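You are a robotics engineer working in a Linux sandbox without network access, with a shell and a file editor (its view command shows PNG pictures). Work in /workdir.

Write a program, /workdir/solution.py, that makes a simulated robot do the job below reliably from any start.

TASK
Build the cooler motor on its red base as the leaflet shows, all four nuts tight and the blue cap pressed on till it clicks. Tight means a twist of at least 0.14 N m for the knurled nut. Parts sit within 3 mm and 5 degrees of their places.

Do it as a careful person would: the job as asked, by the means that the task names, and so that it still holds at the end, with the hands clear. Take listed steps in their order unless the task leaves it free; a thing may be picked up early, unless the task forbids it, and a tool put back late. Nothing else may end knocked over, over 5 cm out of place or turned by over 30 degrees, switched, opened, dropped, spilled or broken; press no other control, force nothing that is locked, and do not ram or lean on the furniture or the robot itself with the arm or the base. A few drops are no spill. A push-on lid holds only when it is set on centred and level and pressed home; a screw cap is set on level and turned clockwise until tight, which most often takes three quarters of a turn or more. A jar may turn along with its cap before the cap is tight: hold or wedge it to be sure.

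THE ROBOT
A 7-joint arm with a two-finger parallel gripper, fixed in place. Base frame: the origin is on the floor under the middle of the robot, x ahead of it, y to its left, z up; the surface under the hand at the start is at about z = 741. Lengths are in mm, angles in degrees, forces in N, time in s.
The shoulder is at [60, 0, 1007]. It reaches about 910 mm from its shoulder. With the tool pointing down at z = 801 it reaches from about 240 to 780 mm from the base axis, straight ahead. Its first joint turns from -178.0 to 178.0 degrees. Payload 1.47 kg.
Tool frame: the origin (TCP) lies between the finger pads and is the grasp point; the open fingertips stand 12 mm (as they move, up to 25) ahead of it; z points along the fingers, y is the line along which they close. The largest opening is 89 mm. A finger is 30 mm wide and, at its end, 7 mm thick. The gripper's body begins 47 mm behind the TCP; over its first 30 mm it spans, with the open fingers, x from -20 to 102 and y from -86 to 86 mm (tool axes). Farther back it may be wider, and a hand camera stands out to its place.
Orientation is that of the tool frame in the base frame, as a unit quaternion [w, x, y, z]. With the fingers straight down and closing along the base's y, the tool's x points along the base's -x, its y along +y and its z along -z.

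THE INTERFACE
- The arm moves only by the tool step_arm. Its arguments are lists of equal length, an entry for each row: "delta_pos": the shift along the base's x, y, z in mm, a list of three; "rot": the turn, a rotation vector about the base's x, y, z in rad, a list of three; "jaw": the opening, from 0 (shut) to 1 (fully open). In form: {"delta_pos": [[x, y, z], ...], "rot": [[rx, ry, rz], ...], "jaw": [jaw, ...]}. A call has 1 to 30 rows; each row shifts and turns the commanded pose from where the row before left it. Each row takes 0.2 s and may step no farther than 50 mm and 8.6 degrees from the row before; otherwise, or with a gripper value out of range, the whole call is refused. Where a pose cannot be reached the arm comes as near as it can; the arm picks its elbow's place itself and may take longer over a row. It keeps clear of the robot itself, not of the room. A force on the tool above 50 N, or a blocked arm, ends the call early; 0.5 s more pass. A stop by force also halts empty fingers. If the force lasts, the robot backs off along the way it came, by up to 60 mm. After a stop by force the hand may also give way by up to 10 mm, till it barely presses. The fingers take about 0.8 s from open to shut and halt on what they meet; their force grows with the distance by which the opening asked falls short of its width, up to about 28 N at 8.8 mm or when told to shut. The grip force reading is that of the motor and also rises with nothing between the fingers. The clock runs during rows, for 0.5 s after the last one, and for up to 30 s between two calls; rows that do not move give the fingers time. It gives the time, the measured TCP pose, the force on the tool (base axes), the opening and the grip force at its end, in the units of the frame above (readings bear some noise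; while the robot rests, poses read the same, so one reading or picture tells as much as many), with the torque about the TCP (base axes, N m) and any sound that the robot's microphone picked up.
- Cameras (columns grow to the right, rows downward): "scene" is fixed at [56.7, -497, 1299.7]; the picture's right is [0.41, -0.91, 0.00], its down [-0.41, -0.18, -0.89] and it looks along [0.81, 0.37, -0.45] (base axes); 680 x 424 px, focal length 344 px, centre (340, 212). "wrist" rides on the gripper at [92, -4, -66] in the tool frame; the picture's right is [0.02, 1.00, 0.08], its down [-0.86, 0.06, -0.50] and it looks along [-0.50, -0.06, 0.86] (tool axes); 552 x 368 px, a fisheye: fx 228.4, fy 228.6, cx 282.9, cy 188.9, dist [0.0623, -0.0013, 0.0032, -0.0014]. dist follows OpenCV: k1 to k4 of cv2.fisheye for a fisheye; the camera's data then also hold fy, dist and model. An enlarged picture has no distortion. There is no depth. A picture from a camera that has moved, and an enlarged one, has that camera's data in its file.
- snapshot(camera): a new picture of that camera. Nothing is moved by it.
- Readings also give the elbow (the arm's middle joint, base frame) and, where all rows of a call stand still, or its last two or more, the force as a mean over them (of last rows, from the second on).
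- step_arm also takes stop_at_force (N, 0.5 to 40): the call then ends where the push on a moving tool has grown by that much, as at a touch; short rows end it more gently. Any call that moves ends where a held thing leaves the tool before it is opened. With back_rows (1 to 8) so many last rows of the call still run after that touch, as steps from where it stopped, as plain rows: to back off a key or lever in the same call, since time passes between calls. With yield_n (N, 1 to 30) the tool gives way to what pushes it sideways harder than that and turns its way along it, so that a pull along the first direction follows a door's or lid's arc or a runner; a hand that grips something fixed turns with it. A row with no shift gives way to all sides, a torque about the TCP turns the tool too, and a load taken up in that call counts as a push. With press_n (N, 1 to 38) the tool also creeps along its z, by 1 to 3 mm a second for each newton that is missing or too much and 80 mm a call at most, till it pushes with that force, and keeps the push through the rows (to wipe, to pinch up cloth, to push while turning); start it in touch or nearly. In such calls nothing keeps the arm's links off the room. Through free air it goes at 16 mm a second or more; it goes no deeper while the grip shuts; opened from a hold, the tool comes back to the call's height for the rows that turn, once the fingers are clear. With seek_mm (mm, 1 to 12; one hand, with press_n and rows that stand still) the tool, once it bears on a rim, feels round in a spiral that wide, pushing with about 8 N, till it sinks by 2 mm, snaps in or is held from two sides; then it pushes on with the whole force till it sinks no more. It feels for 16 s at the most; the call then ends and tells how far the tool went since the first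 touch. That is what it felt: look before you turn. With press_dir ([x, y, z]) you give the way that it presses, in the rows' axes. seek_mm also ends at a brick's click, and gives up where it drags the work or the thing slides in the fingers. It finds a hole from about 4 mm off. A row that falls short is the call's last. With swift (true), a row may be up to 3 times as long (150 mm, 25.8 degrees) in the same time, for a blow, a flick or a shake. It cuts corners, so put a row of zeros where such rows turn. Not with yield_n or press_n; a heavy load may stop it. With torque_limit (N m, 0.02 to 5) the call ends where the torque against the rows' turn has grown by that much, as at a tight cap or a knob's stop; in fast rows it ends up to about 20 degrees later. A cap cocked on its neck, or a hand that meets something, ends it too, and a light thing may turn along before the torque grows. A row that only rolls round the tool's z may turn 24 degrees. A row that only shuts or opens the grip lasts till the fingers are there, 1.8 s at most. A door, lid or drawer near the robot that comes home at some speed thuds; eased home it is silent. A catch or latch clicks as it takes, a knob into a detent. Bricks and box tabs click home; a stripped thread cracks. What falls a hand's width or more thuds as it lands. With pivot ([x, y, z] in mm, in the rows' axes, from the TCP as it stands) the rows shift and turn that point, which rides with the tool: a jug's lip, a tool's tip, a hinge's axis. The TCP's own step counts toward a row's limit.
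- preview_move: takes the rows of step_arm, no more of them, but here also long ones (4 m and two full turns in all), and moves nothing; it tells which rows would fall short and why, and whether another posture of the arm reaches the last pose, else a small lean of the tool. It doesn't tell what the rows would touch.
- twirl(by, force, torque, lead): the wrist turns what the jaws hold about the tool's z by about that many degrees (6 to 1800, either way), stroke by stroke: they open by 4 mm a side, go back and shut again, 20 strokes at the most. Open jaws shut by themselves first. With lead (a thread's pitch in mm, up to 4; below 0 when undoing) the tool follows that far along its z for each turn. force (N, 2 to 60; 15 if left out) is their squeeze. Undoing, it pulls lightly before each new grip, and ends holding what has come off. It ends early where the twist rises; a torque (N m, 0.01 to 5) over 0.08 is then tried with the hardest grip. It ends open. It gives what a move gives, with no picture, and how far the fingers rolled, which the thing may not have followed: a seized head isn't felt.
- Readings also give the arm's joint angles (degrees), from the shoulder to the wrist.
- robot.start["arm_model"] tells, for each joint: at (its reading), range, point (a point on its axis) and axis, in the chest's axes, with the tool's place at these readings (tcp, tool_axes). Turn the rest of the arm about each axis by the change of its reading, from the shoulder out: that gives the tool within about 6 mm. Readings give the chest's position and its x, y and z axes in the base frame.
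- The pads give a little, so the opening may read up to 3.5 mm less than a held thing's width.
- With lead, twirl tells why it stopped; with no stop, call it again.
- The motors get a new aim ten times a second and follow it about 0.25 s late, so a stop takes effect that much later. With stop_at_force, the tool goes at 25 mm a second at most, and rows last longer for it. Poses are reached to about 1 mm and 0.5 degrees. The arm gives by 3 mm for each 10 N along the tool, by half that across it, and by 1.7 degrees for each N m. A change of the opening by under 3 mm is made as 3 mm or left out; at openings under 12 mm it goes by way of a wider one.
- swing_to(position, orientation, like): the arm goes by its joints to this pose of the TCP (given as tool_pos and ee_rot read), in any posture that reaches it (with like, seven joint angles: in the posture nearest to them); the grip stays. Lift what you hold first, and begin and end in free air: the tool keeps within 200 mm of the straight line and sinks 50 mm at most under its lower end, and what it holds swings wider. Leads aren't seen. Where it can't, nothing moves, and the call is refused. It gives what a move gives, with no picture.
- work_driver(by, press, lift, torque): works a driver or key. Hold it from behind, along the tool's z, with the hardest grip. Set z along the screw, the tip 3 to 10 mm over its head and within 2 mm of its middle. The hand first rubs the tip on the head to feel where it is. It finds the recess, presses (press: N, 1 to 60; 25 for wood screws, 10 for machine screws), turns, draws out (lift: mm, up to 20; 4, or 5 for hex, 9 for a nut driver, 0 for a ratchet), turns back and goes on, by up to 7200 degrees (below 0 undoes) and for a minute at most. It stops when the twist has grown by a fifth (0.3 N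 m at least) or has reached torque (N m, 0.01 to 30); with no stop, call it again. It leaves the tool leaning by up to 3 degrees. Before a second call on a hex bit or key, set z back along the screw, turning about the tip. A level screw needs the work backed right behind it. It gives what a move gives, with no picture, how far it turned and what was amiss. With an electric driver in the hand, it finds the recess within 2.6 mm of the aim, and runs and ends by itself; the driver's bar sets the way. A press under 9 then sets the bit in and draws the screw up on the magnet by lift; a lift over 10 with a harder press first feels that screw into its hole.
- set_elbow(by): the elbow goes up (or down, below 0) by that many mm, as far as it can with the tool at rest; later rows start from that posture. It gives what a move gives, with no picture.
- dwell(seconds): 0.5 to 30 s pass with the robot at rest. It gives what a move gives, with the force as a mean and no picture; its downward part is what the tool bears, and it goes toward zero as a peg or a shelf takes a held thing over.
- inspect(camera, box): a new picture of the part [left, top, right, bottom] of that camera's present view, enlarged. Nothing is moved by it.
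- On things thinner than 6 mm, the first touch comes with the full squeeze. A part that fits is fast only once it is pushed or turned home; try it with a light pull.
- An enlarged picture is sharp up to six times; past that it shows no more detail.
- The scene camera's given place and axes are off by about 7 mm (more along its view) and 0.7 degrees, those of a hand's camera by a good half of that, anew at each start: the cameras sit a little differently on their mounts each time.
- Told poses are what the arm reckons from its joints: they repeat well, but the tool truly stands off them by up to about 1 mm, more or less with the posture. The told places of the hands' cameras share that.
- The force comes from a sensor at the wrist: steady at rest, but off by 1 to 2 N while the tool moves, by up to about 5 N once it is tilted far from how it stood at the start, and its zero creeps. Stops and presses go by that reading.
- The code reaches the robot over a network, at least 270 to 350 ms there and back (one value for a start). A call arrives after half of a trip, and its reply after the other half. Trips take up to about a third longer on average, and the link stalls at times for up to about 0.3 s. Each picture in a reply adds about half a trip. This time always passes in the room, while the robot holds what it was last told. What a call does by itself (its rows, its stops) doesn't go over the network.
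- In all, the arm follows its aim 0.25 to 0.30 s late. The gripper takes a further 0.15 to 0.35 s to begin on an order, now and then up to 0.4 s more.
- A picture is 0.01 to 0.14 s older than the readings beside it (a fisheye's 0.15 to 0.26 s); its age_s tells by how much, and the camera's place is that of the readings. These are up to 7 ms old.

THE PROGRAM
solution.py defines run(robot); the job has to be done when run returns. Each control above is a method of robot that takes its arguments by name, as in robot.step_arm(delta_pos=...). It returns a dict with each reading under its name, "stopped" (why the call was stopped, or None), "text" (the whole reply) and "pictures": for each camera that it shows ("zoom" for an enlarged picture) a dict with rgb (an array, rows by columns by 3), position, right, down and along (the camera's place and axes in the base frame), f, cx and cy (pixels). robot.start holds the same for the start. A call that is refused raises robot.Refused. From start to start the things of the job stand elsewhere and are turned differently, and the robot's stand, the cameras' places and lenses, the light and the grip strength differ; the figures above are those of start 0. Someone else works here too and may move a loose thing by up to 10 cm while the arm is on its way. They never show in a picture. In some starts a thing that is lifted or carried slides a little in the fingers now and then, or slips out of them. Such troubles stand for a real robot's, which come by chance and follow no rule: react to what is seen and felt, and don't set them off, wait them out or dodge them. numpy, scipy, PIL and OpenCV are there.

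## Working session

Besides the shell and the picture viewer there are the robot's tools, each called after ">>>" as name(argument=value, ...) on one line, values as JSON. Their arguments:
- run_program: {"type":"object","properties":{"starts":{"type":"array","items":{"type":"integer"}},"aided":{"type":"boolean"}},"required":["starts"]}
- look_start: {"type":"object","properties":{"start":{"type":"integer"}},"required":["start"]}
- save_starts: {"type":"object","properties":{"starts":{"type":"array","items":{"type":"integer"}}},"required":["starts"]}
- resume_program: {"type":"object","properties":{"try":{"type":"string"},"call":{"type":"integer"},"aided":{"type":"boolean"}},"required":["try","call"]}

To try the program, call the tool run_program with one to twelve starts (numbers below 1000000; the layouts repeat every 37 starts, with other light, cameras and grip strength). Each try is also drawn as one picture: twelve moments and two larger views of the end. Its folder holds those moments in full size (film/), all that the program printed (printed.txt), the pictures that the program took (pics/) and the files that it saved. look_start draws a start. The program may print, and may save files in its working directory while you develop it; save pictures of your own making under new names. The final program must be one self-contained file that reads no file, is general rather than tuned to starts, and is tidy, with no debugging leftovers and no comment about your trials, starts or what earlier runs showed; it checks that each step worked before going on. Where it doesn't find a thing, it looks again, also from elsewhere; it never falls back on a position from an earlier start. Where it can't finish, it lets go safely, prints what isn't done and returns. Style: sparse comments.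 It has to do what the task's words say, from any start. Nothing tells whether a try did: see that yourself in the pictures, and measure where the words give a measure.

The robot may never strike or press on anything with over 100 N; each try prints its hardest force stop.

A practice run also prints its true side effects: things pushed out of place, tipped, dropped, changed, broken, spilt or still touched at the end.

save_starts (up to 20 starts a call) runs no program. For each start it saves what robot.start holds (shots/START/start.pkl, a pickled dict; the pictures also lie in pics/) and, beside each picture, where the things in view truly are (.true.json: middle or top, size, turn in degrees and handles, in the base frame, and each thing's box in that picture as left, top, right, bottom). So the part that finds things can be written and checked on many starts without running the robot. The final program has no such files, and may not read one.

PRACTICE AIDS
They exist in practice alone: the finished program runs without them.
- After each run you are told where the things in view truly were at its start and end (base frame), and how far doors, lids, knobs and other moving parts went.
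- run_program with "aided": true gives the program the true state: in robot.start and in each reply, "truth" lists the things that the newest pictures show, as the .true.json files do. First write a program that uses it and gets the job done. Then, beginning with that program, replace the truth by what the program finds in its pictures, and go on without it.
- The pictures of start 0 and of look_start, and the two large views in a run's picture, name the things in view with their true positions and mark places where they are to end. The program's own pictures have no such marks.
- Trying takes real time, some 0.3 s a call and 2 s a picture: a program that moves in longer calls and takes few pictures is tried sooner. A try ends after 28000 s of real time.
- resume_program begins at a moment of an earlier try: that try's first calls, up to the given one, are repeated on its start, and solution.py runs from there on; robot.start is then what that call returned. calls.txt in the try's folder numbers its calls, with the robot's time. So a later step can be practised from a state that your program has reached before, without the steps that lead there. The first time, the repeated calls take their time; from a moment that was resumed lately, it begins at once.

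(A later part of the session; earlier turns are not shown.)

>>> run_program(starts=[92,93,94,95,96,97,98,99], aided=true)

```text
start 92: the program ran to its end; ended at 1328 s after 595 calls; force stops 0; side effects: none; picture: runs/044_start92/film.png
truly, at the start (base frame, mm): motor base middle [607.0, 21.0, 795.0], turned -99.0 degrees; sealed bearing middle [753.0, 59.0, 748.0], turned -63.0 degrees; sealed bearing middle [754.0, 203.0, 748.0], turned -70.0 degrees; stud spacer middle [437.0, 260.0, 766.0], turned -64.0 degrees; stud spacer middle [451.0, 218.0, 766.0], turned -177.0 degrees; stud spacer middle [447.0, 178.0, 766.0], turned -138.0 degrees; stud spacer middle [463.0, 155.0, 766.0], turned -21.0 degrees; stud spacer middle [490.0, 291.0, 766.0], turned -86.0 degrees; stud spacer middle [490.0, 243.0, 766.0], turned 6.0 degrees; stud spacer middle [481.0, 205.0, 766.0], turned -168.0 degrees; stud spacer middle [529.0, 174.0, 766.0], turned -68.0 degrees; rewound stator middle [508.0, -125.0, 764.0], turned -110.0 degrees; motor rotor middle [580.0, -215.0, 807.0], turned -79.0 degrees; bearing bracket middle [759.0, -203.0, 750.0], turned -61.0 degrees; shaft sleeve middle [645.0, 330.0, 752.0], turned -68.0 degrees; cooling fan middle [759.0, -46.0, 754.0], turned -77.0 degrees
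truly, at the end (base frame, mm): motor base middle [606.0, 21.0, 795.0], turned -99.0 degrees; sealed bearing middle [754.0, 203.0, 748.0], turned -70.0 degrees; stud spacer middle [581.0, 57.0, 813.0], turned -107.0 degrees; stud spacer middle [570.0, -5.0, 813.0], turned -24.0 degrees; stud spacer middle [642.0, 47.0, 769.0], turned -71.0 degrees; stud spacer middle [642.0, 47.0, 813.0], turned -145.0 degrees; rewound stator middle [606.0, 22.0, 791.0], turned -99.0 degrees; motor rotor middle [606.0, 21.0, 826.0], turned -65.0 degrees; bearing bracket middle [599.0, -21.0, 811.0], turned -13.0 degrees; shaft sleeve middle [645.0, 330.0, 752.0], turned -68.0 degrees; cooling fan middle [759.0, -46.0, 754.0], turned -77.0 degrees; knurled nut middle [625.0, 199.0, 749.0], turned -89.0 degrees; knurled nut middle [692.0, 232.0, 749.0], turned -98.0 degrees; knurled nut middle [621.0, 235.0, 749.0], turned -97.0 degrees; knurled nut middle [701.0, 296.0, 749.0], turned -76.0 degrees; shaft cap middle [631.0, 372.0, 752.0], turned -67.0 degrees

start 93: the program ran to its end; ended at 1684 s after 848 calls; force stops 0; side effects: none; picture: runs/044_start93/film.png
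truly, at the start (base frame, mm): motor base middle [716.0, -21.0, 793.0], turned -95.0 degrees; sealed bearing middle [712.0, 76.0, 746.0], turned -95.0 degrees; sealed bearing middle [779.0, 162.0, 746.0], turned -79.0 degrees; stud spacer middle [603.0, 252.0, 765.0], turned 70.0 degrees; stud spacer middle [602.0, 207.0, 765.0], turned -41.0 degrees; stud spacer middle [591.0, 167.0, 765.0], turned 92.0 degrees; stud spacer middle [570.0, 121.0, 765.0], turned -61.0 degrees; stud spacer middle [642.0, 202.0, 765.0], turned 141.0 degrees; stud spacer middle [621.0, 183.0, 765.0], turned -1.0 degrees; stud spacer middle [643.0, 137.0, 765.0], turned 106.0 degrees; stud spacer middle [602.0, 117.0, 765.0], turned -122.0 degrees; rewound stator middle [486.0, -88.0, 762.0], turned -75.0 degrees; motor rotor middle [573.0, -215.0, 807.0], turned 82.0 degrees; bearing bracket middle [701.0, -190.0, 748.0], turned -88.0 degrees; shaft sleeve middle [826.0, 161.0, 750.0], turned -98.0 degrees; cooling fan middle [715.0, -329.0, 752.0], turned -139.0 degrees
truly, at the end (base frame, mm): motor base middle [716.0, -21.0, 793.0], turned -95.0 degrees; stud spacer middle [681.0, -49.0, 812.0], turned -50.0 degrees; stud spacer middle [750.0, 8.0, 812.0], turned 71.0 degrees; stud spacer middle [687.0, 14.0, 767.0], turned -22.0 degrees; stud spacer middle [687.0, 13.0, 812.0], turned 30.0 degrees; rewound stator middle [716.0, -20.0, 789.0], turned -95.0 degrees; motor rotor middle [716.0, -21.0, 825.0], turned 100.0 degrees; bearing bracket middle [716.0, -21.0, 832.0], turned -95.0 degrees; cooling fan middle [716.0, -20.0, 868.0], turned -5.0 degrees; knurled nut middle [687.0, 14.0, 837.0], turned 22.0 degrees; knurled nut middle [682.0, -50.0, 836.0], turned 95.0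 degrees; shaft cap middle [716.0, -21.0, 888.0], turned -119.0 degrees; peg board middle [615.0, 164.0, 751.0], turned -106.0 degrees; rotor block middle [572.0, -215.0, 750.0], turned -52.0 degrees

start 94: the program ran to its end; ended at 1763 s after 879 calls; force stops 0; side effects: none; picture: runs/044_start94/film.png
truly, at the start (base frame, mm): motor base middle [615.0, -38.0, 785.0], turned -77.0 degrees; sealed bearing middle [791.0, 70.0, 737.0], turned -109.0 degrees; sealed bearing middle [766.0, 188.0, 737.0], turned -90.0 degrees; stud spacer middle [476.0, 211.0, 755.0], turned -166.0 degrees; stud spacer middle [463.0, 172.0, 755.0], turned 53.0 degrees; stud spacer middle [489.0, 140.0, 755.0], turned -69.0 degrees; stud spacer middle [511.0, 92.0, 755.0], turned -177.0 degrees; stud spacer middle [506.0, 210.0, 755.0], turned 27.0 degrees; stud spacer middle [524.0, 174.0, 755.0], turned -112.0 degrees; stud spacer middle [526.0, 144.0, 755.0], turned 30.0 degrees; stud spacer middle [570.0, 143.0, 755.0], turned 73.0 degrees; rewound stator middle [745.0, -46.0, 753.0], turned -87.0 degrees; motor rotor middle [620.0, -197.0, 799.0], turned -28.0 degrees; bearing bracket middle [728.0, -186.0, 738.0], turned -84.0 degrees; shaft sleeve middle [752.0, 272.0, 740.0], turned -120.0 degrees; cooling fan middle [689.0, -311.0, 742.0], turned -97.0 degrees
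truly, at the end (base frame, mm): motor base middle [614.0, -37.0, 785.0], turned -77.0 degrees; stud spacer middle [654.0, -62.0, 803.0], turned -167.0 degrees; stud spacer middle [575.0, -13.0, 758.0], turned -8.0 degrees; stud spacer middle [590.0, -76.0, 758.0], turned -100.0 degrees; stud spacer middle [575.0, -13.0, 803.0], turned -159.0 degrees; stud spacer middle [590.0, -76.0, 803.0], turned 39.0 degrees; rewound stator middle [615.0, -37.0, 781.0], turned -77.0 degrees; motor rotor middle [615.0, -38.0, 817.0], turned 5.0 degrees; bearing bracket middle [615.0, -38.0, 824.0], turned -77.0 degrees; cooling fan middle [615.0, -37.0, 861.0], turned 58.0 degrees; knurled nut middle [590.0, -77.0, 829.0], turned -113.0 degrees; knurled nut middle [575.0, -13.0, 829.0], turned -104.0 degrees; shaft cap middle [615.0, -38.0, 882.0], turned -61.0 degrees; peg board middle [519.0, 157.0, 741.0], turned -59.0 degrees; rotor block middle [619.0, -197.0, 740.0], turned -123.0 degrees

start 95: the program ran to its end; ended at 1705 s after 869 calls; force stops 0; side effects: none; picture: runs/044_start95/film.png
truly, at the start (base frame, mm): motor base middle [673.0, -111.0, 782.0], turned -78.0 degrees; sealed bearing middle [816.0, 16.0, 737.0], turned -130.0 degrees; sealed bearing middle [746.0, 70.0, 737.0], turned -99.0 degrees; stud spacer middle [571.0, 149.0, 755.0], turned 85.0 degrees; stud spacer middle [544.0, 94.0, 755.0], turned 10.0 degrees; stud spacer middle [570.0, 94.0, 755.0], turned 52.0 degrees; stud spacer middle [576.0, 21.0, 755.0], turned 127.0 degrees; stud spacer middle [600.0, 164.0, 755.0], turned 145.0 degrees; stud spacer middle [616.0, 124.0, 755.0], turned -166.0 degrees; stud spacer middle [611.0, 82.0, 755.0], turned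 62.0 degrees; stud spacer middle [608.0, 55.0, 755.0], turned -167.0 degrees; rewound stator middle [558.0, -253.0, 752.0], turned -75.0 degrees; motor rotor middle [436.0, -278.0, 796.0], turned 90.0 degrees; bearing bracket middle [716.0, -226.0, 739.0], turned -86.0 degrees; cooling fan middle [744.0, -402.0, 742.0], turned -101.0 degrees; knurled nut middle [670.0, 51.0, 738.0], turned -122.0 degrees
truly, at the end (base frame, mm): motor base middle [673.0, -110.0, 782.0], turned -78.0 degrees; rewound stator middle [673.0, -110.0, 779.0], turned 12.0 degrees; motor rotor middle [673.0, -110.0, 813.0], turned 140.0 degrees; cooling fan middle [673.0, -109.0, 855.0], turned -33.0 degrees; knurled nut middle [637.0, -86.0, 824.0], turned 176.0 degrees; knurled nut middle [649.0, -147.0, 824.0], turned -98.0 degrees; shaft cap middle [673.0, -110.0, 874.0], turned -68.0 degrees; peg board middle [582.0, 94.0, 741.0], turned -88.0 degrees; rotor block middle [435.0, -278.0, 741.0], turned -77.0 degrees

start 96: the program ran to its end; ended at 1631 s after 826 calls; force stops 0; side effects: none; picture: runs/044_start96/film.png
truly, at the start (base frame, mm): motor base middle [645.0, -58.0, 786.0], turned -99.0 degrees; sealed bearing middle [713.0, 113.0, 739.0], turned -59.0 degrees; sealed bearing middle [759.0, 163.0, 739.0], turned -97.0 degrees; stud spacer middle [563.0, 294.0, 757.0], turned -40.0 degrees; stud spacer middle [532.0, 235.0, 757.0], turned -90.0 degrees; stud spacer middle [520.0, 201.0, 757.0], turned -138.0 degrees; stud spacer middle [525.0, 164.0, 757.0], turned -155.0 degrees; stud spacer middle [589.0, 253.0, 757.0], turned 50.0 degrees; stud spacer middle [584.0, 224.0, 757.0], turned -87.0 degrees; stud spacer middle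 [579.0, 195.0, 757.0], turned 111.0 degrees; stud spacer middle [563.0, 123.0, 757.0], turned 47.0 degrees; rewound stator middle [572.0, -235.0, 754.0], turned -99.0 degrees; motor rotor middle [608.0, -348.0, 799.0], turned 55.0 degrees; bearing bracket middle [703.0, -208.0, 740.0], turned -95.0 degrees; shaft sleeve middle [768.0, 228.0, 742.0], turned -78.0 degrees; cooling fan middle [751.0, -343.0, 744.0], turned -78.0 degrees
truly, at the end (base frame, mm): motor base middle [645.0, -57.0, 786.0], turned -99.0 degrees; stud spacer middle [681.0, -31.0, 804.0], turned -163.0 degrees; stud spacer middle [618.0, -21.0, 804.0], turned 1.0 degrees; rewound stator middle [644.0, -58.0, 782.0], turned -99.0 degrees; motor rotor middle [645.0, -57.0, 817.0], turned 77.0 degrees; bearing bracket middle [645.0, -57.0, 824.0], turned -99.0 degrees; cooling fan middle [645.0, -58.0, 860.0], turned 81.0 degrees; knurled nut middle [681.0, -31.0, 829.0], turned 8.0 degrees; knurled nut middle [609.0, -84.0, 829.0], turned 27.0 degrees; knurled nut middle [618.0, -21.0, 829.0], turned -22.0 degrees; shaft cap middle [645.0, -57.0, 880.0], turned -71.0 degrees; peg board middle [563.0, 209.0, 743.0], turned -115.0 degrees

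start 97: the program ran to its end; ended at 1642 s after 816 calls; force stops 0; side effects: none; picture: runs/044_start97/film.png
truly, at the start (base frame, mm): motor base middle [663.0, 15.0, 786.0], turned -99.0 degrees; sealed bearing middle [783.0, 163.0, 739.0], turned -74.0 degrees; sealed bearing middle [636.0, 296.0, 739.0], turned -124.0 degrees; stud spacer middle [495.0, 207.0, 757.0], turned -81.0 degrees; stud spacer middle [509.0, 173.0, 757.0], turned 22.0 degrees; stud spacer middle [518.0, 150.0, 757.0], turned -95.0 degrees; stud spacer middle [539.0, 121.0, 757.0], turned -85.0 degrees; stud spacer middle [502.0, 253.0, 757.0], turned 83.0 degrees; stud spacer middle [554.0, 220.0, 757.0], turned -125.0 degrees; stud spacer middle [549.0, 156.0, 757.0], turned -84.0 degrees; stud spacer middle [586.0, 125.0, 757.0], turned -64.0 degrees; rewound stator middle [601.0, -152.0, 755.0], turned -86.0 degrees; motor rotor middle [612.0, -309.0, 799.0], turned -84.0 degrees; bearing bracket middle [741.0, -127.0, 741.0], turned -65.0 degrees; shaft sleeve middle [666.0, 333.0, 743.0], turned -104.0 degrees; cooling fan middle [733.0, -258.0, 745.0], turned -75.0 degrees
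truly, at the end (base frame, mm): motor base middle [662.0, 15.0, 786.0], turned -99.0 degrees; rewound stator middle [662.0, 15.0, 782.0], turned -99.0 degrees; bearing bracket middle [662.0, 15.0, 825.0], turned -9.0 degrees; cooling fan middle [662.0, 16.0, 861.0], turned 80.0 degrees; knurled nut middle [626.0, -11.0, 829.0], turned -56.0 degrees; knurled nut middle [636.0, 52.0, 829.0], turned -118.0 degrees; shaft cap middle [662.0, 15.0, 881.0], turned -123.0 degrees; peg board middle [542.0, 191.0, 744.0], turned -67.0 degrees

start 98: the program ran to its end; ended at 1671 s after 842 calls; force stops 0; side effects: none; picture: runs/044_start98/film.png
truly, at the start (base frame, mm): motor base middle [680.0, 43.0, 796.0], turned -77.0 degrees; sealed bearing middle [761.0, 128.0, 747.0], turned -84.0 degrees; sealed bearing middle [801.0, 195.0, 747.0], turned -64.0 degrees; stud spacer middle [547.0, 270.0, 766.0], turned -87.0 degrees; stud spacer middle [549.0, 240.0, 766.0], turned -8.0 degrees; stud spacer middle [556.0, 199.0, 766.0], turned -73.0 degrees; stud spacer middle [556.0, 124.0, 766.0], turned -75.0 degrees; stud spacer middle [629.0, 256.0, 766.0], turned 94.0 degrees; stud spacer middle [595.0, 236.0, 766.0], turned -112.0 degrees; stud spacer middle [588.0, 183.0, 766.0], turned 105.0 degrees; stud spacer middle [573.0, 147.0, 766.0], turned -81.0 degrees; rewound stator middle [552.0, -89.0, 764.0], turned -70.0 degrees; motor rotor middle [654.0, -228.0, 809.0], turned -89.0 degrees; bearing bracket middle [769.0, -141.0, 749.0], turned -104.0 degrees; shaft sleeve middle [813.0, 254.0, 751.0], turned -85.0 degrees; cooling fan middle [819.0, -277.0, 753.0], turned -92.0 degrees
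truly, at the end (base frame, mm): motor base middle [680.0, 43.0, 796.0], turned -77.0 degrees; stud spacer middle [719.0, 19.0, 815.0], turned -115.0 degrees; stud spacer middle [655.0, 4.0, 769.0], turned -46.0 degrees; stud spacer middle [640.0, 68.0, 815.0], turned -93.0 degrees; stud spacer middle [655.0, 4.0, 815.0], turned -96.0 degrees; rewound stator middle [680.0, 44.0, 792.0], turned -77.0 degrees; motor rotor middle [680.0, 43.0, 829.0], turned -55.0 degrees; bearing bracket middle [680.0, 43.0, 836.0], turned 13.0 degrees; cooling fan middle [680.0, 43.0, 874.0], turned -32.0 degrees; knurled nut middle [640.0, 68.0, 841.0], turned 101.0 degrees; knurled nut middle [655.0, 4.0, 841.0], turned 138.0 degrees; knurled nut middle [719.0, 18.0, 841.0], turned -177.0 degrees; shaft cap middle [680.0, 43.0, 895.0], turned -128.0 degrees; peg board middle [580.0, 203.0, 752.0], turned -97.0 degrees; rotor block middle [658.0, -160.0, 751.0], turned -38.0 degrees

start 99: the program ran to its end; ended at 1651 s after 824 calls; force stops 0; side effects: none; picture: runs/044_start99/film.png
truly, at the start (base frame, mm): motor base middle [679.0, 48.0, 792.0], turned -87.0 degrees; sealed bearing middle [753.0, 191.0, 743.0], turned -80.0 degrees; sealed bearing middle [690.0, 155.0, 743.0], turned -85.0 degrees; stud spacer middle [541.0, 357.0, 762.0], turned -91.0 degrees; stud spacer middle [516.0, 299.0, 762.0], turned -25.0 degrees; stud spacer middle [506.0, 255.0, 762.0], turned 180.0 degrees; stud spacer middle [533.0, 200.0, 762.0], turned -6.0 degrees; stud spacer middle [592.0, 340.0, 762.0], turned -119.0 degrees; stud spacer middle [569.0, 292.0, 762.0], turned -57.0 degrees; stud spacer middle [575.0, 242.0, 762.0], turned 142.0 degrees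; stud spacer middle [575.0, 202.0, 762.0], turned -82.0 degrees; rewound stator middle [489.0, -2.0, 760.0], turned -105.0 degrees; motor rotor middle [514.0, -107.0, 806.0], turned -5.0 degrees; bearing bracket middle [766.0, -95.0, 745.0], turned -88.0 degrees; shaft sleeve middle [683.0, 310.0, 747.0], turned -119.0 degrees; cooling fan middle [879.0, -228.0, 749.0], turned -118.0 degrees
truly, at the end (base frame, mm): motor base middle [679.0, 48.0, 792.0], turned -87.0 degrees; stud spacer middle [710.0, 81.0, 810.0], turned 175.0 degrees; stud spacer middle [644.0, 79.0, 765.0], turned 33.0 degrees; stud spacer middle [710.0, 82.0, 765.0], turned -37.0 degrees; stud spacer middle [644.0, 78.0, 810.0], turned 59.0 degrees; stud spacer middle [647.0, 13.0, 810.0], turned -85.0 degrees; rewound stator middle [678.0, 47.0, 788.0], turned -87.0 degrees; motor rotor middle [679.0, 47.0, 825.0], turned 10.0 degrees; bearing bracket middle [679.0, 48.0, 831.0], turned -87.0 degrees; cooling fan middle [679.0, 48.0, 869.0], turned -87.0 degrees; knurled nut middle [710.0, 82.0, 836.0], turned 119.0 degrees; knurled nut middle [645.0, 79.0, 836.0], turned 12.0 degrees; knurled nut middle [648.0, 13.0, 836.0], turned 114.0 degrees; shaft cap middle [679.0, 47.0, 889.0], turned -180.0 degrees; rotor block middle [513.0, -107.0, 747.0], turned -86.0 degrees; peg board middle [551.0, 282.0, 748.0], turned -94.0 degrees
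```

```bash
cd /workdir && grep -E "FLIP|pinch|lifted|TROUBLE|UNSEEN|ODD|Error" runs/044_start*/log.txt | cut -c1-200 | head -100
```

```text
runs/044_start92/log.txt:[342 624s 656r] TROUBLE the part slipped out of the fingers
runs/044_start92/log.txt:[394 764s 818r] UNSEEN bracket [599. -21.] level 68 tilt 45 from base [-44.   1.]
runs/044_start92/log.txt:[405 794s 832r] TROUBLE the bracket is not on its guide
runs/044_start92/log.txt:[454 928s 985r] UNSEEN bracket [599. -21.] level 68 tilt 45 from base [-44.   1.]
runs/044_start92/log.txt:[454 928s 985r] TROUBLE no bracket is found within reach
runs/044_start92/log.txt:[504 1073s 1139r] UNSEEN bracket [599. -21.] level 68 tilt 45 from base [-44.   1.]
runs/044_start92/log.txt:[504 1073s 1139r] TROUBLE no bracket is found within reach
runs/044_start92/log.txt:[534 1141s 1220r] ODD bracket [599. -21.] level 68 tilt 45 from base [-44.   1.]
runs/044_start92/log.txt:[544 1182s 1249r] TROUBLE the fingers did not close on the bracket
runs/044_start92/log.txt:[593 1314s 1392r] UNSEEN bracket [599. -21.] level 68 tilt 45 from base [-44.   1.]
runs/044_start92/log.txt:[593 1314s 1392r] TROUBLE given up: no bracket is found within reach
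runs/044_start93/log.txt:[67 135s 181r] TROUBLE the fingers did not close on the bearing
runs/044_start93/log.txt:[366 686s 709r] TROUBLE the part slipped out of the fingers
runs/044_start93/log.txt:[719 1441s 2307r] FLIP [635.09 465.7  826.16] 39.36
runs/044_start93/log.txt:[724 1457s 2320r] TROUBLE flipped
runs/044_start93/log.txt:[754 1514s 2364r] TROUBLE the arm does not reach its goal
runs/044_start94/log.txt:[317 588s 586r] TROUBLE the part slipped out of the fingers
runs/044_start94/log.txt:[402 745s 778r] TROUBLE the part slipped out of the fingers
runs/044_start94/log.txt:[753 1533s 2554r] FLIP [719.34 335.95 816.  ] 39.48
runs/044_start94/log.txt:[757 1547s 2567r] TROUBLE flipped
runs/044_start94/log.txt:[787 1603s 2607r] TROUBLE the arm does not reach its goal
runs/044_start95/log.txt:[67 135s 186r] TROUBLE the part slipped out of the fingers
runs/044_start95/log.txt:[223 428s 431r] TROUBLE something is in the way of the stator
runs/044_start95/log.txt:[391 737s 782r] TROUBLE the part slipped out of the fingers
runs/044_start95/log.txt:[449 845s 887r] TROUBLE the part slipped out of the fingers
runs/044_start95/log.txt:[742 1481s 2396r] TROUBLE the arm does not reach its goal
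runs/044_start95/log.txt:[773 1540s 2439r] TROUBLE the arm does not reach its goal
runs/044_start96/log.txt:[338 623s 676r] TROUBLE the part slipped out of the fingers
runs/044_start96/log.txt:[574 1133s 1799r] TROUBLE the fingers did not close on the nut
runs/044_start96/log.txt:[683 1366s 2183r] FLIP [635.09 465.7  817.9 ] 39.36
runs/044_start96/log.txt:[688 1383s 2197r] TROUBLE flipped
runs/044_start96/log.txt:[718 1439s 2242r] TROUBLE the arm does not reach its goal
runs/044_start97/log.txt:[330 605s 698r] TROUBLE the part slipped out of the fingers
runs/044_start97/log.txt:[683 1399s 2647r] FLIP [750.85 265.19 819.29] 39.46
runs/044_start97/log.txt:[689 1416s 2660r] TROUBLE flipped
runs/044_start97/log.txt:[719 1470s 2703r] TROUBLE the arm does not reach its goal
runs/044_start98/log.txt:[372 678s 709r] TROUBLE the part slipped out of the fingers
runs/044_start98/log.txt:[403 739s 796r] ODD bracket [ 640. -208.] level 20 tilt 18 from base [ -92. -226.]
runs/044_start98/log.txt:[702 1422s 2230r] TROUBLE the arm does not reach its goal
runs/044_start98/log.txt:[734 1482s 2280r] TROUBLE the arm does not reach its goal
runs/044_start99/log.txt:[340 636s 644r] TROUBLE the part slipped out of the fingers
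runs/044_start99/log.txt:[397 744s 739r] TROUBLE the fingers did not close on the bearing
runs/044_start99/log.txt:[694 1414s 2235r] TROUBLE the arm does not reach its goal
runs/044_start99/log.txt:[725 1474s 2284r] TROUBLE the arm does not reach its goal
```

```bash
cd /workdir && python3 dev/final.py && wc solution.py && python3 -m py_compile solution.py && ls runs | tail -12
```

```text
undefined set()
1952 lines; over 125: [413, 1127, 1691]
 1952 12372 98658 solution.py
040_start91
041_start84
042_start84
043_start84
044_start92
044_start93
044_start94
044_start95
044_start96
044_start97
044_start98
044_start99
```

```bash
cd /workdir && cat dev/inj3.py && for s in 93 95; do echo == $s; awk -F'[][ ]' '$2>=690' runs/044_start$s/log.txt | cut -c1-220 | tail -40; done
```

```text
QUOTA={'bracket':1}
class Inject(Spy):
    """Opens the fingers at a random moment of a carry, to exercise the recovery."""
    job=None; left=None; cur=None
    def step_arm(s,**k):
        f=Spy.__getattr__(s,'step_arm'); job=Inject.job; n=len(k['jaw'])
        if job is None or job.load is None or job.load.seen is None or k['jaw'][0]>0: return f(**k)
        if s.cur is not job.load:
            s.cur=job.load; s.left=int(RNG.integers(3,14)) if QUOTA.get(job.load.kind,0)>0 and job.load.pose.tilt>175 and job.load.stance==0 else None
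        if s.left is None or 'stop_at_force' in k: return f(**k)
        if s.left>=n-1: s.left=max(0,s.left-n); return f(**k)
        i=s.left; s.left=None; m=min(n,i+4); w=min(1,(job.arm.width+7)/88.7)
        log('INJECT',job.load.kind); QUOTA[job.load.kind]-=1
        o=f(delta_pos=k['delta_pos'][:m]+[[0,0,0]]*2*(m<i+4 and m<29),rot=k['rot'][:m]+[[0,0,0]]*2*(m<i+4 and m<29),jaw=[0]*i+[w]*(m-i)+[w]*2*(m<i+4 and m<29))
        o=f(delta_pos=[[0,0,0]],rot=[[0,0,0]],jaw=[0]); o['stopped']='the held thing left the tool'
        return o
_init=Bench.__init__
def init(self,robot):
    global RNG
    RNG=np.random.default_rng(int(abs(robot.start['pictures']['scene']['position'][0])*1000+robot.start['time']*10))
    _init(self,Inject(robot.r)); Inject.job=self
Bench.__init__=init
TRIES=7
TRIES=14
_fetch=Handling.fetch; NONE=[0]
def fetch(self,kind):
    try: _fetch(self,kind); NONE[0]=0
    except Lost as e:
        NONE[0]+='within reach' in str(e)
        if NONE[0]>=3: raise Stuck('given up: '+str(e))
        raise
Handling.fetch=fetch
_fetch2=Handling.fetch; FLIPS=[2]
def fetch2(self,kind):
    fans=self.loose('fan'); arm=self.arm
    if kind=='fan' and FLIPS[0]>0 and fans and fans[0].pose.tilt<4:
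        FLIPS[0]-=1; fan=fans[0]; out=azimuth(fan.middle); cols=self.columns(fan); w=29*self.scale
        gs=[Grasp(out+wrap(fan.pose.yaw-out,45)+a,-25,12,w,'move',-6) for a in (-135,-90,-45,0,45,90,135) if abs(wrap(fan.pose.yaw-out,45)+a)<152]
        g=max(gs,key=lambda g:self.room_for(self.grasp_pose(fan,g),w,cols)-stretch(self.grasp_pose(fan,g).p,self.grasp_pose(fan,g).R)/200)
        self.pick(fan,g); best=[]
        for a in range(-45,46,3):
            t=Pose(at_height(SHOULDER+740*along(a),self.table+85),tool_axes(a,80))
            best.append((min(self.room_for(t.shifted(-30*UP),w,cols),12)+min(side_gaps(np.array([t.p,t.p-60*along(a)]),cols).min(),110)/4-abs(a+25*(-1)**FLIPS[0])/100,a,t))
        t=max(best)[2]; log('FLIP',t.p,max(best)[0])
        try: self.carry(t); arm.feel(t.p-50*UP,2,2.5)
        except Trouble as e: log('flip trouble',e)
        arm.grip(70); self.load=None
        try: arm.go(arm.aim.p+80*UP,step=15)
        except Trouble: pass
        raise Lost('flipped')
    _fetch2(self,kind)
Handling.fetch=fetch2
== 93
[792 1588s 2423r] pick fan [557.37 402.77 741.16] 0 17.412 0 0.0 29.001 fit 0
[795 1594s 2427r]   #185 spot fan score 0.93 share 1.00 d(tool) [-0.72  0.41  0.  ] s 1.000 rot [-0.    0.   -0.43]
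[799 1602s 2431r]   #186 spot fan score 0.66 share 0.84 d(tool) [0.56 0.4  0.  ] s 1.000 rot [-0.   -0.    0.03]
[799 1602s 2431r]    joint [-0.01  0.02  0.27] 0.691
[800 1604s 2433r] grip  0 28.8 28.8 [-0.5  0.2  0. ] [-0.46 -0.   38.66]
[801 1604s 2433r]   #187 hand fan score 0.74 share 0.81 d(tool) [ 0.72 -0.1  -0.46] s 1.000 rot [ 0.08 -0.25  0.01]
[801 1604s 2434r] carry [ 69  69  69  71  71  71 112 156 200 200 200 200]
[803 1611s 2440r]   #188 recheck score 0.40 share 1.00 d(tool) [-0.32 -0.26  0.  ] s 1.000 rot [ 0.   -0.    0.17]
[804 1611s 2441r]   #189 hand fan score 0.73 share 0.81 d(tool) [ 0.07 -0.04 -0.03] s 1.000 rot [ 0.06 -0.01  0.05]
[806 1616s 2447r] down 142.3 142.675 [-0.48  0.58] [ 0.1 -0.4 -0.1]
[807 1618s 2461r] down 122.3 122.076 [-0.43  0.39] [-0.2 -0.4 -0.1]
[808 1620s 2469r] down 115.0 116.076 [-0.03  0.29] [ 0.  -0.6  1.6]
[811 1624s 2479r]   #190 fitted fan score 0.65 share 0.96 d(tool) [ 0.13 -0.28  0.06] s 1.000 rot [ 0.   -0.    0.16]
[811 1624s 2479r] seat 116.076 None -0.057 
[812 1626s 2480r] ===== cap None 201 MB
[815 1629s 2482r]   #191 base score 0.94 share 1.00 d(tool) [ 0.24 -0.03 -0.  ] s 1.000 rot [ 0.   -0.    0.01]
[816 1629s 2483r]   #192 shaft score 0.81 share 1.00 d(tool) [-0.32  0.14  0.  ] s 0.996 rot [ 0.  0. -0.]
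[816 1629s 2483r] pick cap [603.93 301.74 741.16] 0 29.018 0 0.0 21.4 fit 0
[818 1634s 2486r]   #193 spot cap score 0.81 share 1.00 d(tool) [0.44 0.31 0.  ] s 1.000 rot [-0.  0. -0.]
[822 1642s 2491r]   #194 spot cap score 0.61 share 1.00 d(tool) [-0.17  0.37 -0.  ] s 1.000 rot [0.   0.   0.01]
[822 1642s 2491r]    joint [-0.2   0.37  0.04] 0.441
[823 1644s 2492r] grip  0 20.7 27.9 [-0.7  0.1 -0.6] [-0.13  0.06 29.29]
[824 1644s 2493r]   #195 hand cap score 0.67 share 0.70 d(tool) [ 0.09 -0.1  -0.48] s 1.000 rot [ 0.05 -1.24  0.  ]
[824 1644s 2493r] carry [ 61  61  61  68 112 156 181 190 190]
[826 1650s 2499r]   #196 recheck score 0.56 share 0.91 d(tool) [ 0.2  -0.07  0.  ] s 1.000 rot [-0. -0. -0.]
[827 1650s 2500r]   #197 hand cap score 0.58 share 0.70 d(tool) [-0.14 -0.06  0.12] s 1.000 rot [ 0.07 -0.32 -0.  ]
[829 1655s 2506r] down 139.8 140.348 [ 0.42 -0.33] [-0.4  0.4  0. ]
[835 1665s 2531r]    push [ 0.  -0.3  4.7] [716.2 -20.  922.2] [-0.76 -0.3  -3.8 ]
[836 1666s 2539r]    push [0.1 0.1 9.9] [716.2 -20.2 922. ] [-1.53 -0.16 -7.6 ]
[837 1668s 2547r]      * {'heard': 'snap'}
[837 1668s 2547r]    push [-0.9  0.1 15.4] [716.1 -20.4 921. ] [ -2.57   0.1  -12.6 ]
[838 1669s 2555r]    push [-1.2 -0.2 21.4] [716.  -20.2 920.9] [ -3.77  -0.03 -18.5 ]
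[839 1670s 2563r]    push [-1.9 -0.3 27.6] [715.9 -20.1 920.9] [ -5.24  -0.16 -24.5 ]
[840 1672s 2571r]    push [-1.3  0.2 34.2] [715.7 -20.4 920.7] [ -6.84   0.09 -30.3 ]
[841 1673s 2580r]    push [-1.9  0.2 39.8] [715.6 -20.3 920.7] [ -8.21   0.08 -35.76]
[842 1674s 2587r]    push [-2.8 -0.1 42.3] [715.6 -20.3 920.6] [ -9.09   0.15 -37.2 ]
[847 1681s 2606r]   #198 fitted cap score 0.58 share 1.00 d(tool) [-0.22  0.14 -1.36] s 1.000 rot [-0.  0. -0.]
[847 1681s 2606r] seat 140.348 -0.142 1.357 snap
[847 1681s 2606r] ALL DONE
[848 1684s 2607r] 15:12:38 cpu 103.171 MB 201
== 95
[813 1614s 2495r] pick fan [ 614.26 -320.    731.96] 0 324.722 0 0.0 28.131 fit 0
[816 1620s 2499r]   #182 spot fan score 0.94 share 1.00 d(tool) [ 0.14 -0.76  0.  ] s 1.000 rot [ 0.   -0.   -0.64]
[820 1628s 2503r]   #183 spot fan score 0.71 share 0.84 d(tool) [0.33 0.53 0.  ] s 1.000 rot [-0.  0. -0.]
[820 1628s 2504r]    joint [-0.01  0.01  0.26] 0.675
[821 1630s 2505r] grip  0 26.9 27.4 [-0.1 -0.3  0.2] [ 0.29 -0.03 37.41]
[822 1630s 2506r]   #184 hand fan score 0.76 share 0.80 d(tool) [ 0.29 -0.03 -0.21] s 1.000 rot [ 0.08 -0.3   0.03]
[822 1630s 2506r] carry [ 63 106 150 194 194 194 194]
[824 1635s 2511r]   #185 recheck score 0.44 share 1.00 d(tool) [-0.2  -0.08  0.  ] s 1.000 rot [ 0. -0.  0.]
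[825 1635s 2512r]   #186 hand fan score 0.69 share 0.80 d(tool) [ 0.12  0.02 -0.1 ] s 1.000 rot [ 0.02  0.07 -0.01]
[827 1639s 2518r] down 142.3 142.501 [-0.34 -0.31] [ 0.1 -0.2 -0.2]
[828 1641s 2526r] down 122.3 121.78 [-0.09 -0.26] [ 0.2  0.  -0.2]
[829 1643s 2531r] down 115.0 116.008 [-0.39  0.04] [0.4 0.1 1.6]
[832 1646s 2540r]   #187 fitted fan score 0.63 share 0.96 d(tool) [ 0.02 -0.41 -0.2 ] s 1.000 rot [-0.    0.   -0.32]
[832 1646s 2540r] seat 116.008 None 0.196 
[833 1648s 2541r] ===== cap None 205 MB
[835 1651s 2543r]   #188 base score 0.84 share 1.00 d(tool) [-0.24 -0.66 -0.  ] s 1.000 rot [ 0. -0.  0.]
[836 1651s 2544r]   #189 shaft score 0.82 share 1.00 d(tool) [0.31 0.37 0.01] s 0.992 rot [-0.  0.  0.]
[836 1651s 2544r] pick cap [714.65 159.39 731.96] 0 13.684 0 0.0 20.759 fit 0
[839 1656s 2547r]   #190 spot cap score 0.78 share 1.00 d(tool) [ 0.36  0.52 -0.  ] s 1.000 rot [ 0. -0.  0.]
[843 1664s 2551r]   #191 spot cap score 0.60 share 1.00 d(tool) [-0.11  0.69  0.  ] s 1.000 rot [ 0.   -0.    0.01]
[843 1664s 2551r]    joint [-0.3   0.68  0.21] 0.388
[844 1666s 2553r] grip  0 19.9 27.5 [-0.1 -0.4  0. ] [ 0.01 -0.   28.78]
[845 1666s 2553r]   #192 hand cap score 0.62 share 0.69 d(tool) [-0.32  0.   -0.01] s 1.000 rot [ 0.05 -1.41 -0.  ]
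[845 1666s 2554r] carry [ 54  54  86 130 174 185 185 185]
[847 1672s 2559r]   #193 recheck score 0.51 share 0.91 d(tool) [ 0.15  0.05 -0.  ] s 1.000 rot [-0. -0. -0.]
[848 1672s 2560r]   #194 hand cap score 0.64 share 0.69 d(tool) [ 0.21 -0.01 -0.34] s 1.000 rot [ 0.07 -0.26  0.  ]
[850 1677s 2567r] down 139.8 139.748 [ 0.04 -0.23] [-0.1  0.   0. ]
[856 1686s 2588r]    push [-0.2 -0.1  5.1] [ 672.9 -109.8  908.2] [-0.48  0.34 -3.9 ]
[857 1688s 2595r]    push [0.  0.3 9.9] [ 672.8 -110.   908.1] [-1.36  0.68 -7.8 ]
[858 1689s 2603r]    push [-0.4 -0.1 16.6] [ 673.  -109.9  907.9] [ -2.93   0.91 -13.6 ]
[859 1690s 2610r]    push [-1.1  0.  23.2] [ 673.3 -109.7  907.7] [ -4.72   0.93 -19.4 ]
[860 1691s 2619r]      * {'heard': 'snap'}
[860 1691s 2619r]    push [-1.  -0.1 28.2] [ 672.8 -110.1  906.7] [ -5.91   1.57 -24.4 ]
[861 1692s 2627r]    push [-2.4  0.3 36.1] [ 673.1 -110.2  906.7] [ -7.69   1.85 -30.4 ]
[862 1694s 2636r]    push [-1.5  0.3 40.7] [ 672.7 -110.3  906.6] [ -8.98   2.21 -34.43]
[863 1695s 2644r]    push [-1.7 -0.1 41.8] [ 673.  -110.1  906.6] [-10.     2.15 -35.63]
[868 1702s 2663r]   #195 fitted cap score 0.55 share 1.00 d(tool) [-0.2   0.48 -0.3 ] s 1.000 rot [0. 0. 0.]
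[868 1702s 2663r] seat 139.748 -0.296 0.301 snap
[868 1702s 2663r] ALL DONE
[869 1705s 2665r] 15:13:35 cpu 131.572 MB 205
```

```bash
cd /workdir && awk -F'[][ ]' '$2>=712 && $2<=792' runs/044_start93/log.txt | cut -c1-200 | tail -50; grep -n "does not reach" -B32 -A6 src/d_arm.py | head -120
```

```text
[712 1429s 2298r]   #172 spot fan score 0.91 share 0.83 d(tool) [-0.22  0.45  0.1 ] s 1.000 rot [-0.01  0.   -0.02]
[717 1439s 2304r]   #173 spot fan score 0.56 share 0.90 d(tool) [ 0.29 -0.72 -0.14] s 1.000 rot [-0.01  0.   -0.03]
[717 1439s 2304r]    joint [ 0.01 -0.01  0.05] 0.585
[718 1441s 2306r] grip  0 28.8 28.1 [-1.4 -0.4  4.6] [16.92 -0.02 34.75]
[719 1441s 2307r]   #174 hand fan score 0.60 share 0.87 d(tool) [-0.5   0.    0.65] s 1.000 rot [-0.17 -0.14  0.43]
[719 1441s 2307r] FLIP [635.09 465.7  826.16] 39.36
[719 1441s 2307r] carry [ 71  71  74 111 155 199 200 207 207 163 119  84  84  78  73  73  73  73]
[721 1452s 2317r]      * {'stopped': 'stopped in row 9: the arm was blocked; the commanded pose is now the m', 'the forearm leant on something, up to 56 N': ''}
[721 1452s 2317r] flip trouble the arm was stopped in row 9: the arm was blocked; the commanded pose is now the measured one
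[722 1453s 2318r]      * {'the forearm leant on something, up to 17 N': ''}
[723 1456s 2320r]      * {'the forearm leant on something, up to 10 N': ''}
[724 1457s 2320r] TROUBLE flipped
[727 1465s 2325r]   #175 base score 0.08 share 1.00 d(tool) [ 0.12 -2.1   0.01] s 1.000 rot [0. 0. 0.]
[727 1465s 2325r]   #176 base score 0.62 share 1.00 d(tool) [-0.43  0.1   0.  ] s 1.000 rot [-0.   -0.   -0.04]
[728 1465s 2326r]   #177 shaft score 0.88 share 1.00 d(tool) [ 0.04 -0.01  0.01] s 0.993 rot [-0.  0. -0.]
[749 1491s 2354r] things [('board', 614, 164, 0.78), ('stand', 572, -215, 0.95), ('fan', 723, 484, 0.92), ('cap', 604, 302, 0.71)] {}
[749 1491s 2354r] pick fan [723.22 483.84 741.16] 0 179.433 -25 12 29.001 move -6
[752 1510s 2362r]   #178 spot fan score 0.90 share 1.00 d(tool) [ 0.2  -0.29 -0.09] s 1.000 rot [ 0.   -0.    0.01]
[754 1514s 2364r]      * {'out of reach, approached as far as the arm can': 'row 3 (row 3: the arm is stretched; short by 22.0 mm and 0.0 degrees)'}
[754 1514s 2364r] TROUBLE the arm does not reach its goal
[758 1526s 2371r]   #179 base score 0.63 share 1.00 d(tool) [ 0.01 -0.14  0.  ] s 1.000 rot [-0.    0.    0.01]
[759 1526s 2372r]   #180 shaft score 0.88 share 1.00 d(tool) [0.07 0.08 0.  ] s 0.993 rot [ 0.  0. -0.]
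[780 1553s 2401r] things [('board', 614, 165, 0.78), ('stand', 572, -215, 0.95), ('fan', 723, 484, 0.92), ('cap', 604, 302, 0.73)] {}
[780 1553s 2401r] pick fan [723.24 483.87 741.16] 0 66.113 35 -12.5 29.001 move 0
[782 1568s 2408r]   #181 spot fan score 0.90 share 0.99 d(tool) [0.2  0.25 0.14] s 1.000 rot [-0.03  0.    0.04]
[786 1576s 2413r]   #182 spot fan score 0.70 share 0.80 d(tool) [-0.48  0.1  -0.34] s 1.000 rot [ 0.01 -0.   -0.01]
[786 1576s 2413r]    joint [ 0.52 -0.01 -0.77] 0.698
[787 1578s 2414r] grip  0 28.5 28.0 [-0.3  0.1 -0.4] [-19.86   0.02  35.73]
[788 1578s 2415r]   #183 hand fan score 0.71 share 0.78 d(tool) [-0.68 -0.06  0.27] s 1.000 rot [ 0.07  0.09 -0.04]
[788 1578s 2415r] carry [66 66 67 67 66 66]
[790 1583s 2420r]   #184 hand fan score 0.68 share 0.77 d(tool) [0.09 0.02 0.02] s 1.000 rot [ 0.07 -0.01 -0.05]
[791 1586s 2422r] set down [557.37 402.77 741.16] [-0.12  0.64  0.88] [43.6, 36.5, 3.1, 112.5, 55.8, -6.6, -51.0] [-0.5  0.2  0. ]
[792 1588s 2423r] pick fan [557.37 402.77 741.16] 0 17.412 0 0.0 29.001 fit 0
100-            if reply["stopped"] and "stop_at_force" in options:
101-                nearest = min(chain, key=lambda pose: norm(pose.p - self.tool.p))
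102-                self.aim, self.samples = Pose(at_height(nearest.p, self.tool.p[2]), nearest.R), min(self.samples, 1)
103-                break
104-            if reply["stopped"] or norm(self.tool.p - self.aim.p) > 20 + norm(self.force):
105-                self.lost_aim()
106-                break
107-            if not options and not touching and norm(chain[-1].p - chain[0].p) > 10:
108-                self.samples = min(self.samples + 1, 6)
109-                self.aim = Pose(self.aim.p + (self.tool.p - self.aim.p) / self.samples,
110-                                from_rotvec(rotvec(self.tool.R @ self.aim.R.T) / self.samples) @ self.aim.R)
111-        return reply["stopped"]
112-
113-    def follow(self, *goals, step=45, through=()):
114-        """Straight moves through free air, from one pose to the next; through are rows that come before them."""
115-        poses, carrying = [self.aim, *through], self.jaw == 0 and self.width > EMPTY
116-        for goal in goals:
117-            poses += path(poses[-1], goal, min(step, 28) if carrying else step)
118-        stopped = self.rows(poses[1:] + poses[-1:])
119-        for _ in range(3):
120-            if not stopped and 1.5 < norm(self.tool.p - goal.p) < 25:
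121-                self.lost_aim()
122-                stopped = self.rows(path(self.aim, goal, step) + [goal])
123-        if stopped and "left the tool" in stopped:
124-            log("SLIP", carrying, self.tool.p, goal.p)
125-            if carrying:
126-                raise Lost("the part slipped out of the fingers")
127-            self.follow(*goals, step=step)
128-        elif stopped:
129-            raise Trouble(f"the arm was {stopped}")
130-        elif norm(self.tool.p - goal.p) > 5 or norm(rotvec(self.tool.R @ goal.R.T)) > 0.06:
131-            self.lost_aim()
132:            raise Short("the arm does not reach its goal")
133-        self.zero = self.force
134-
135-    def go(self, p, R=None, step=45):
136-        self.follow(Pose(p, self.aim.R if R is None else R), step=step)
137-
138-    def lift(self, by, step=20):
```

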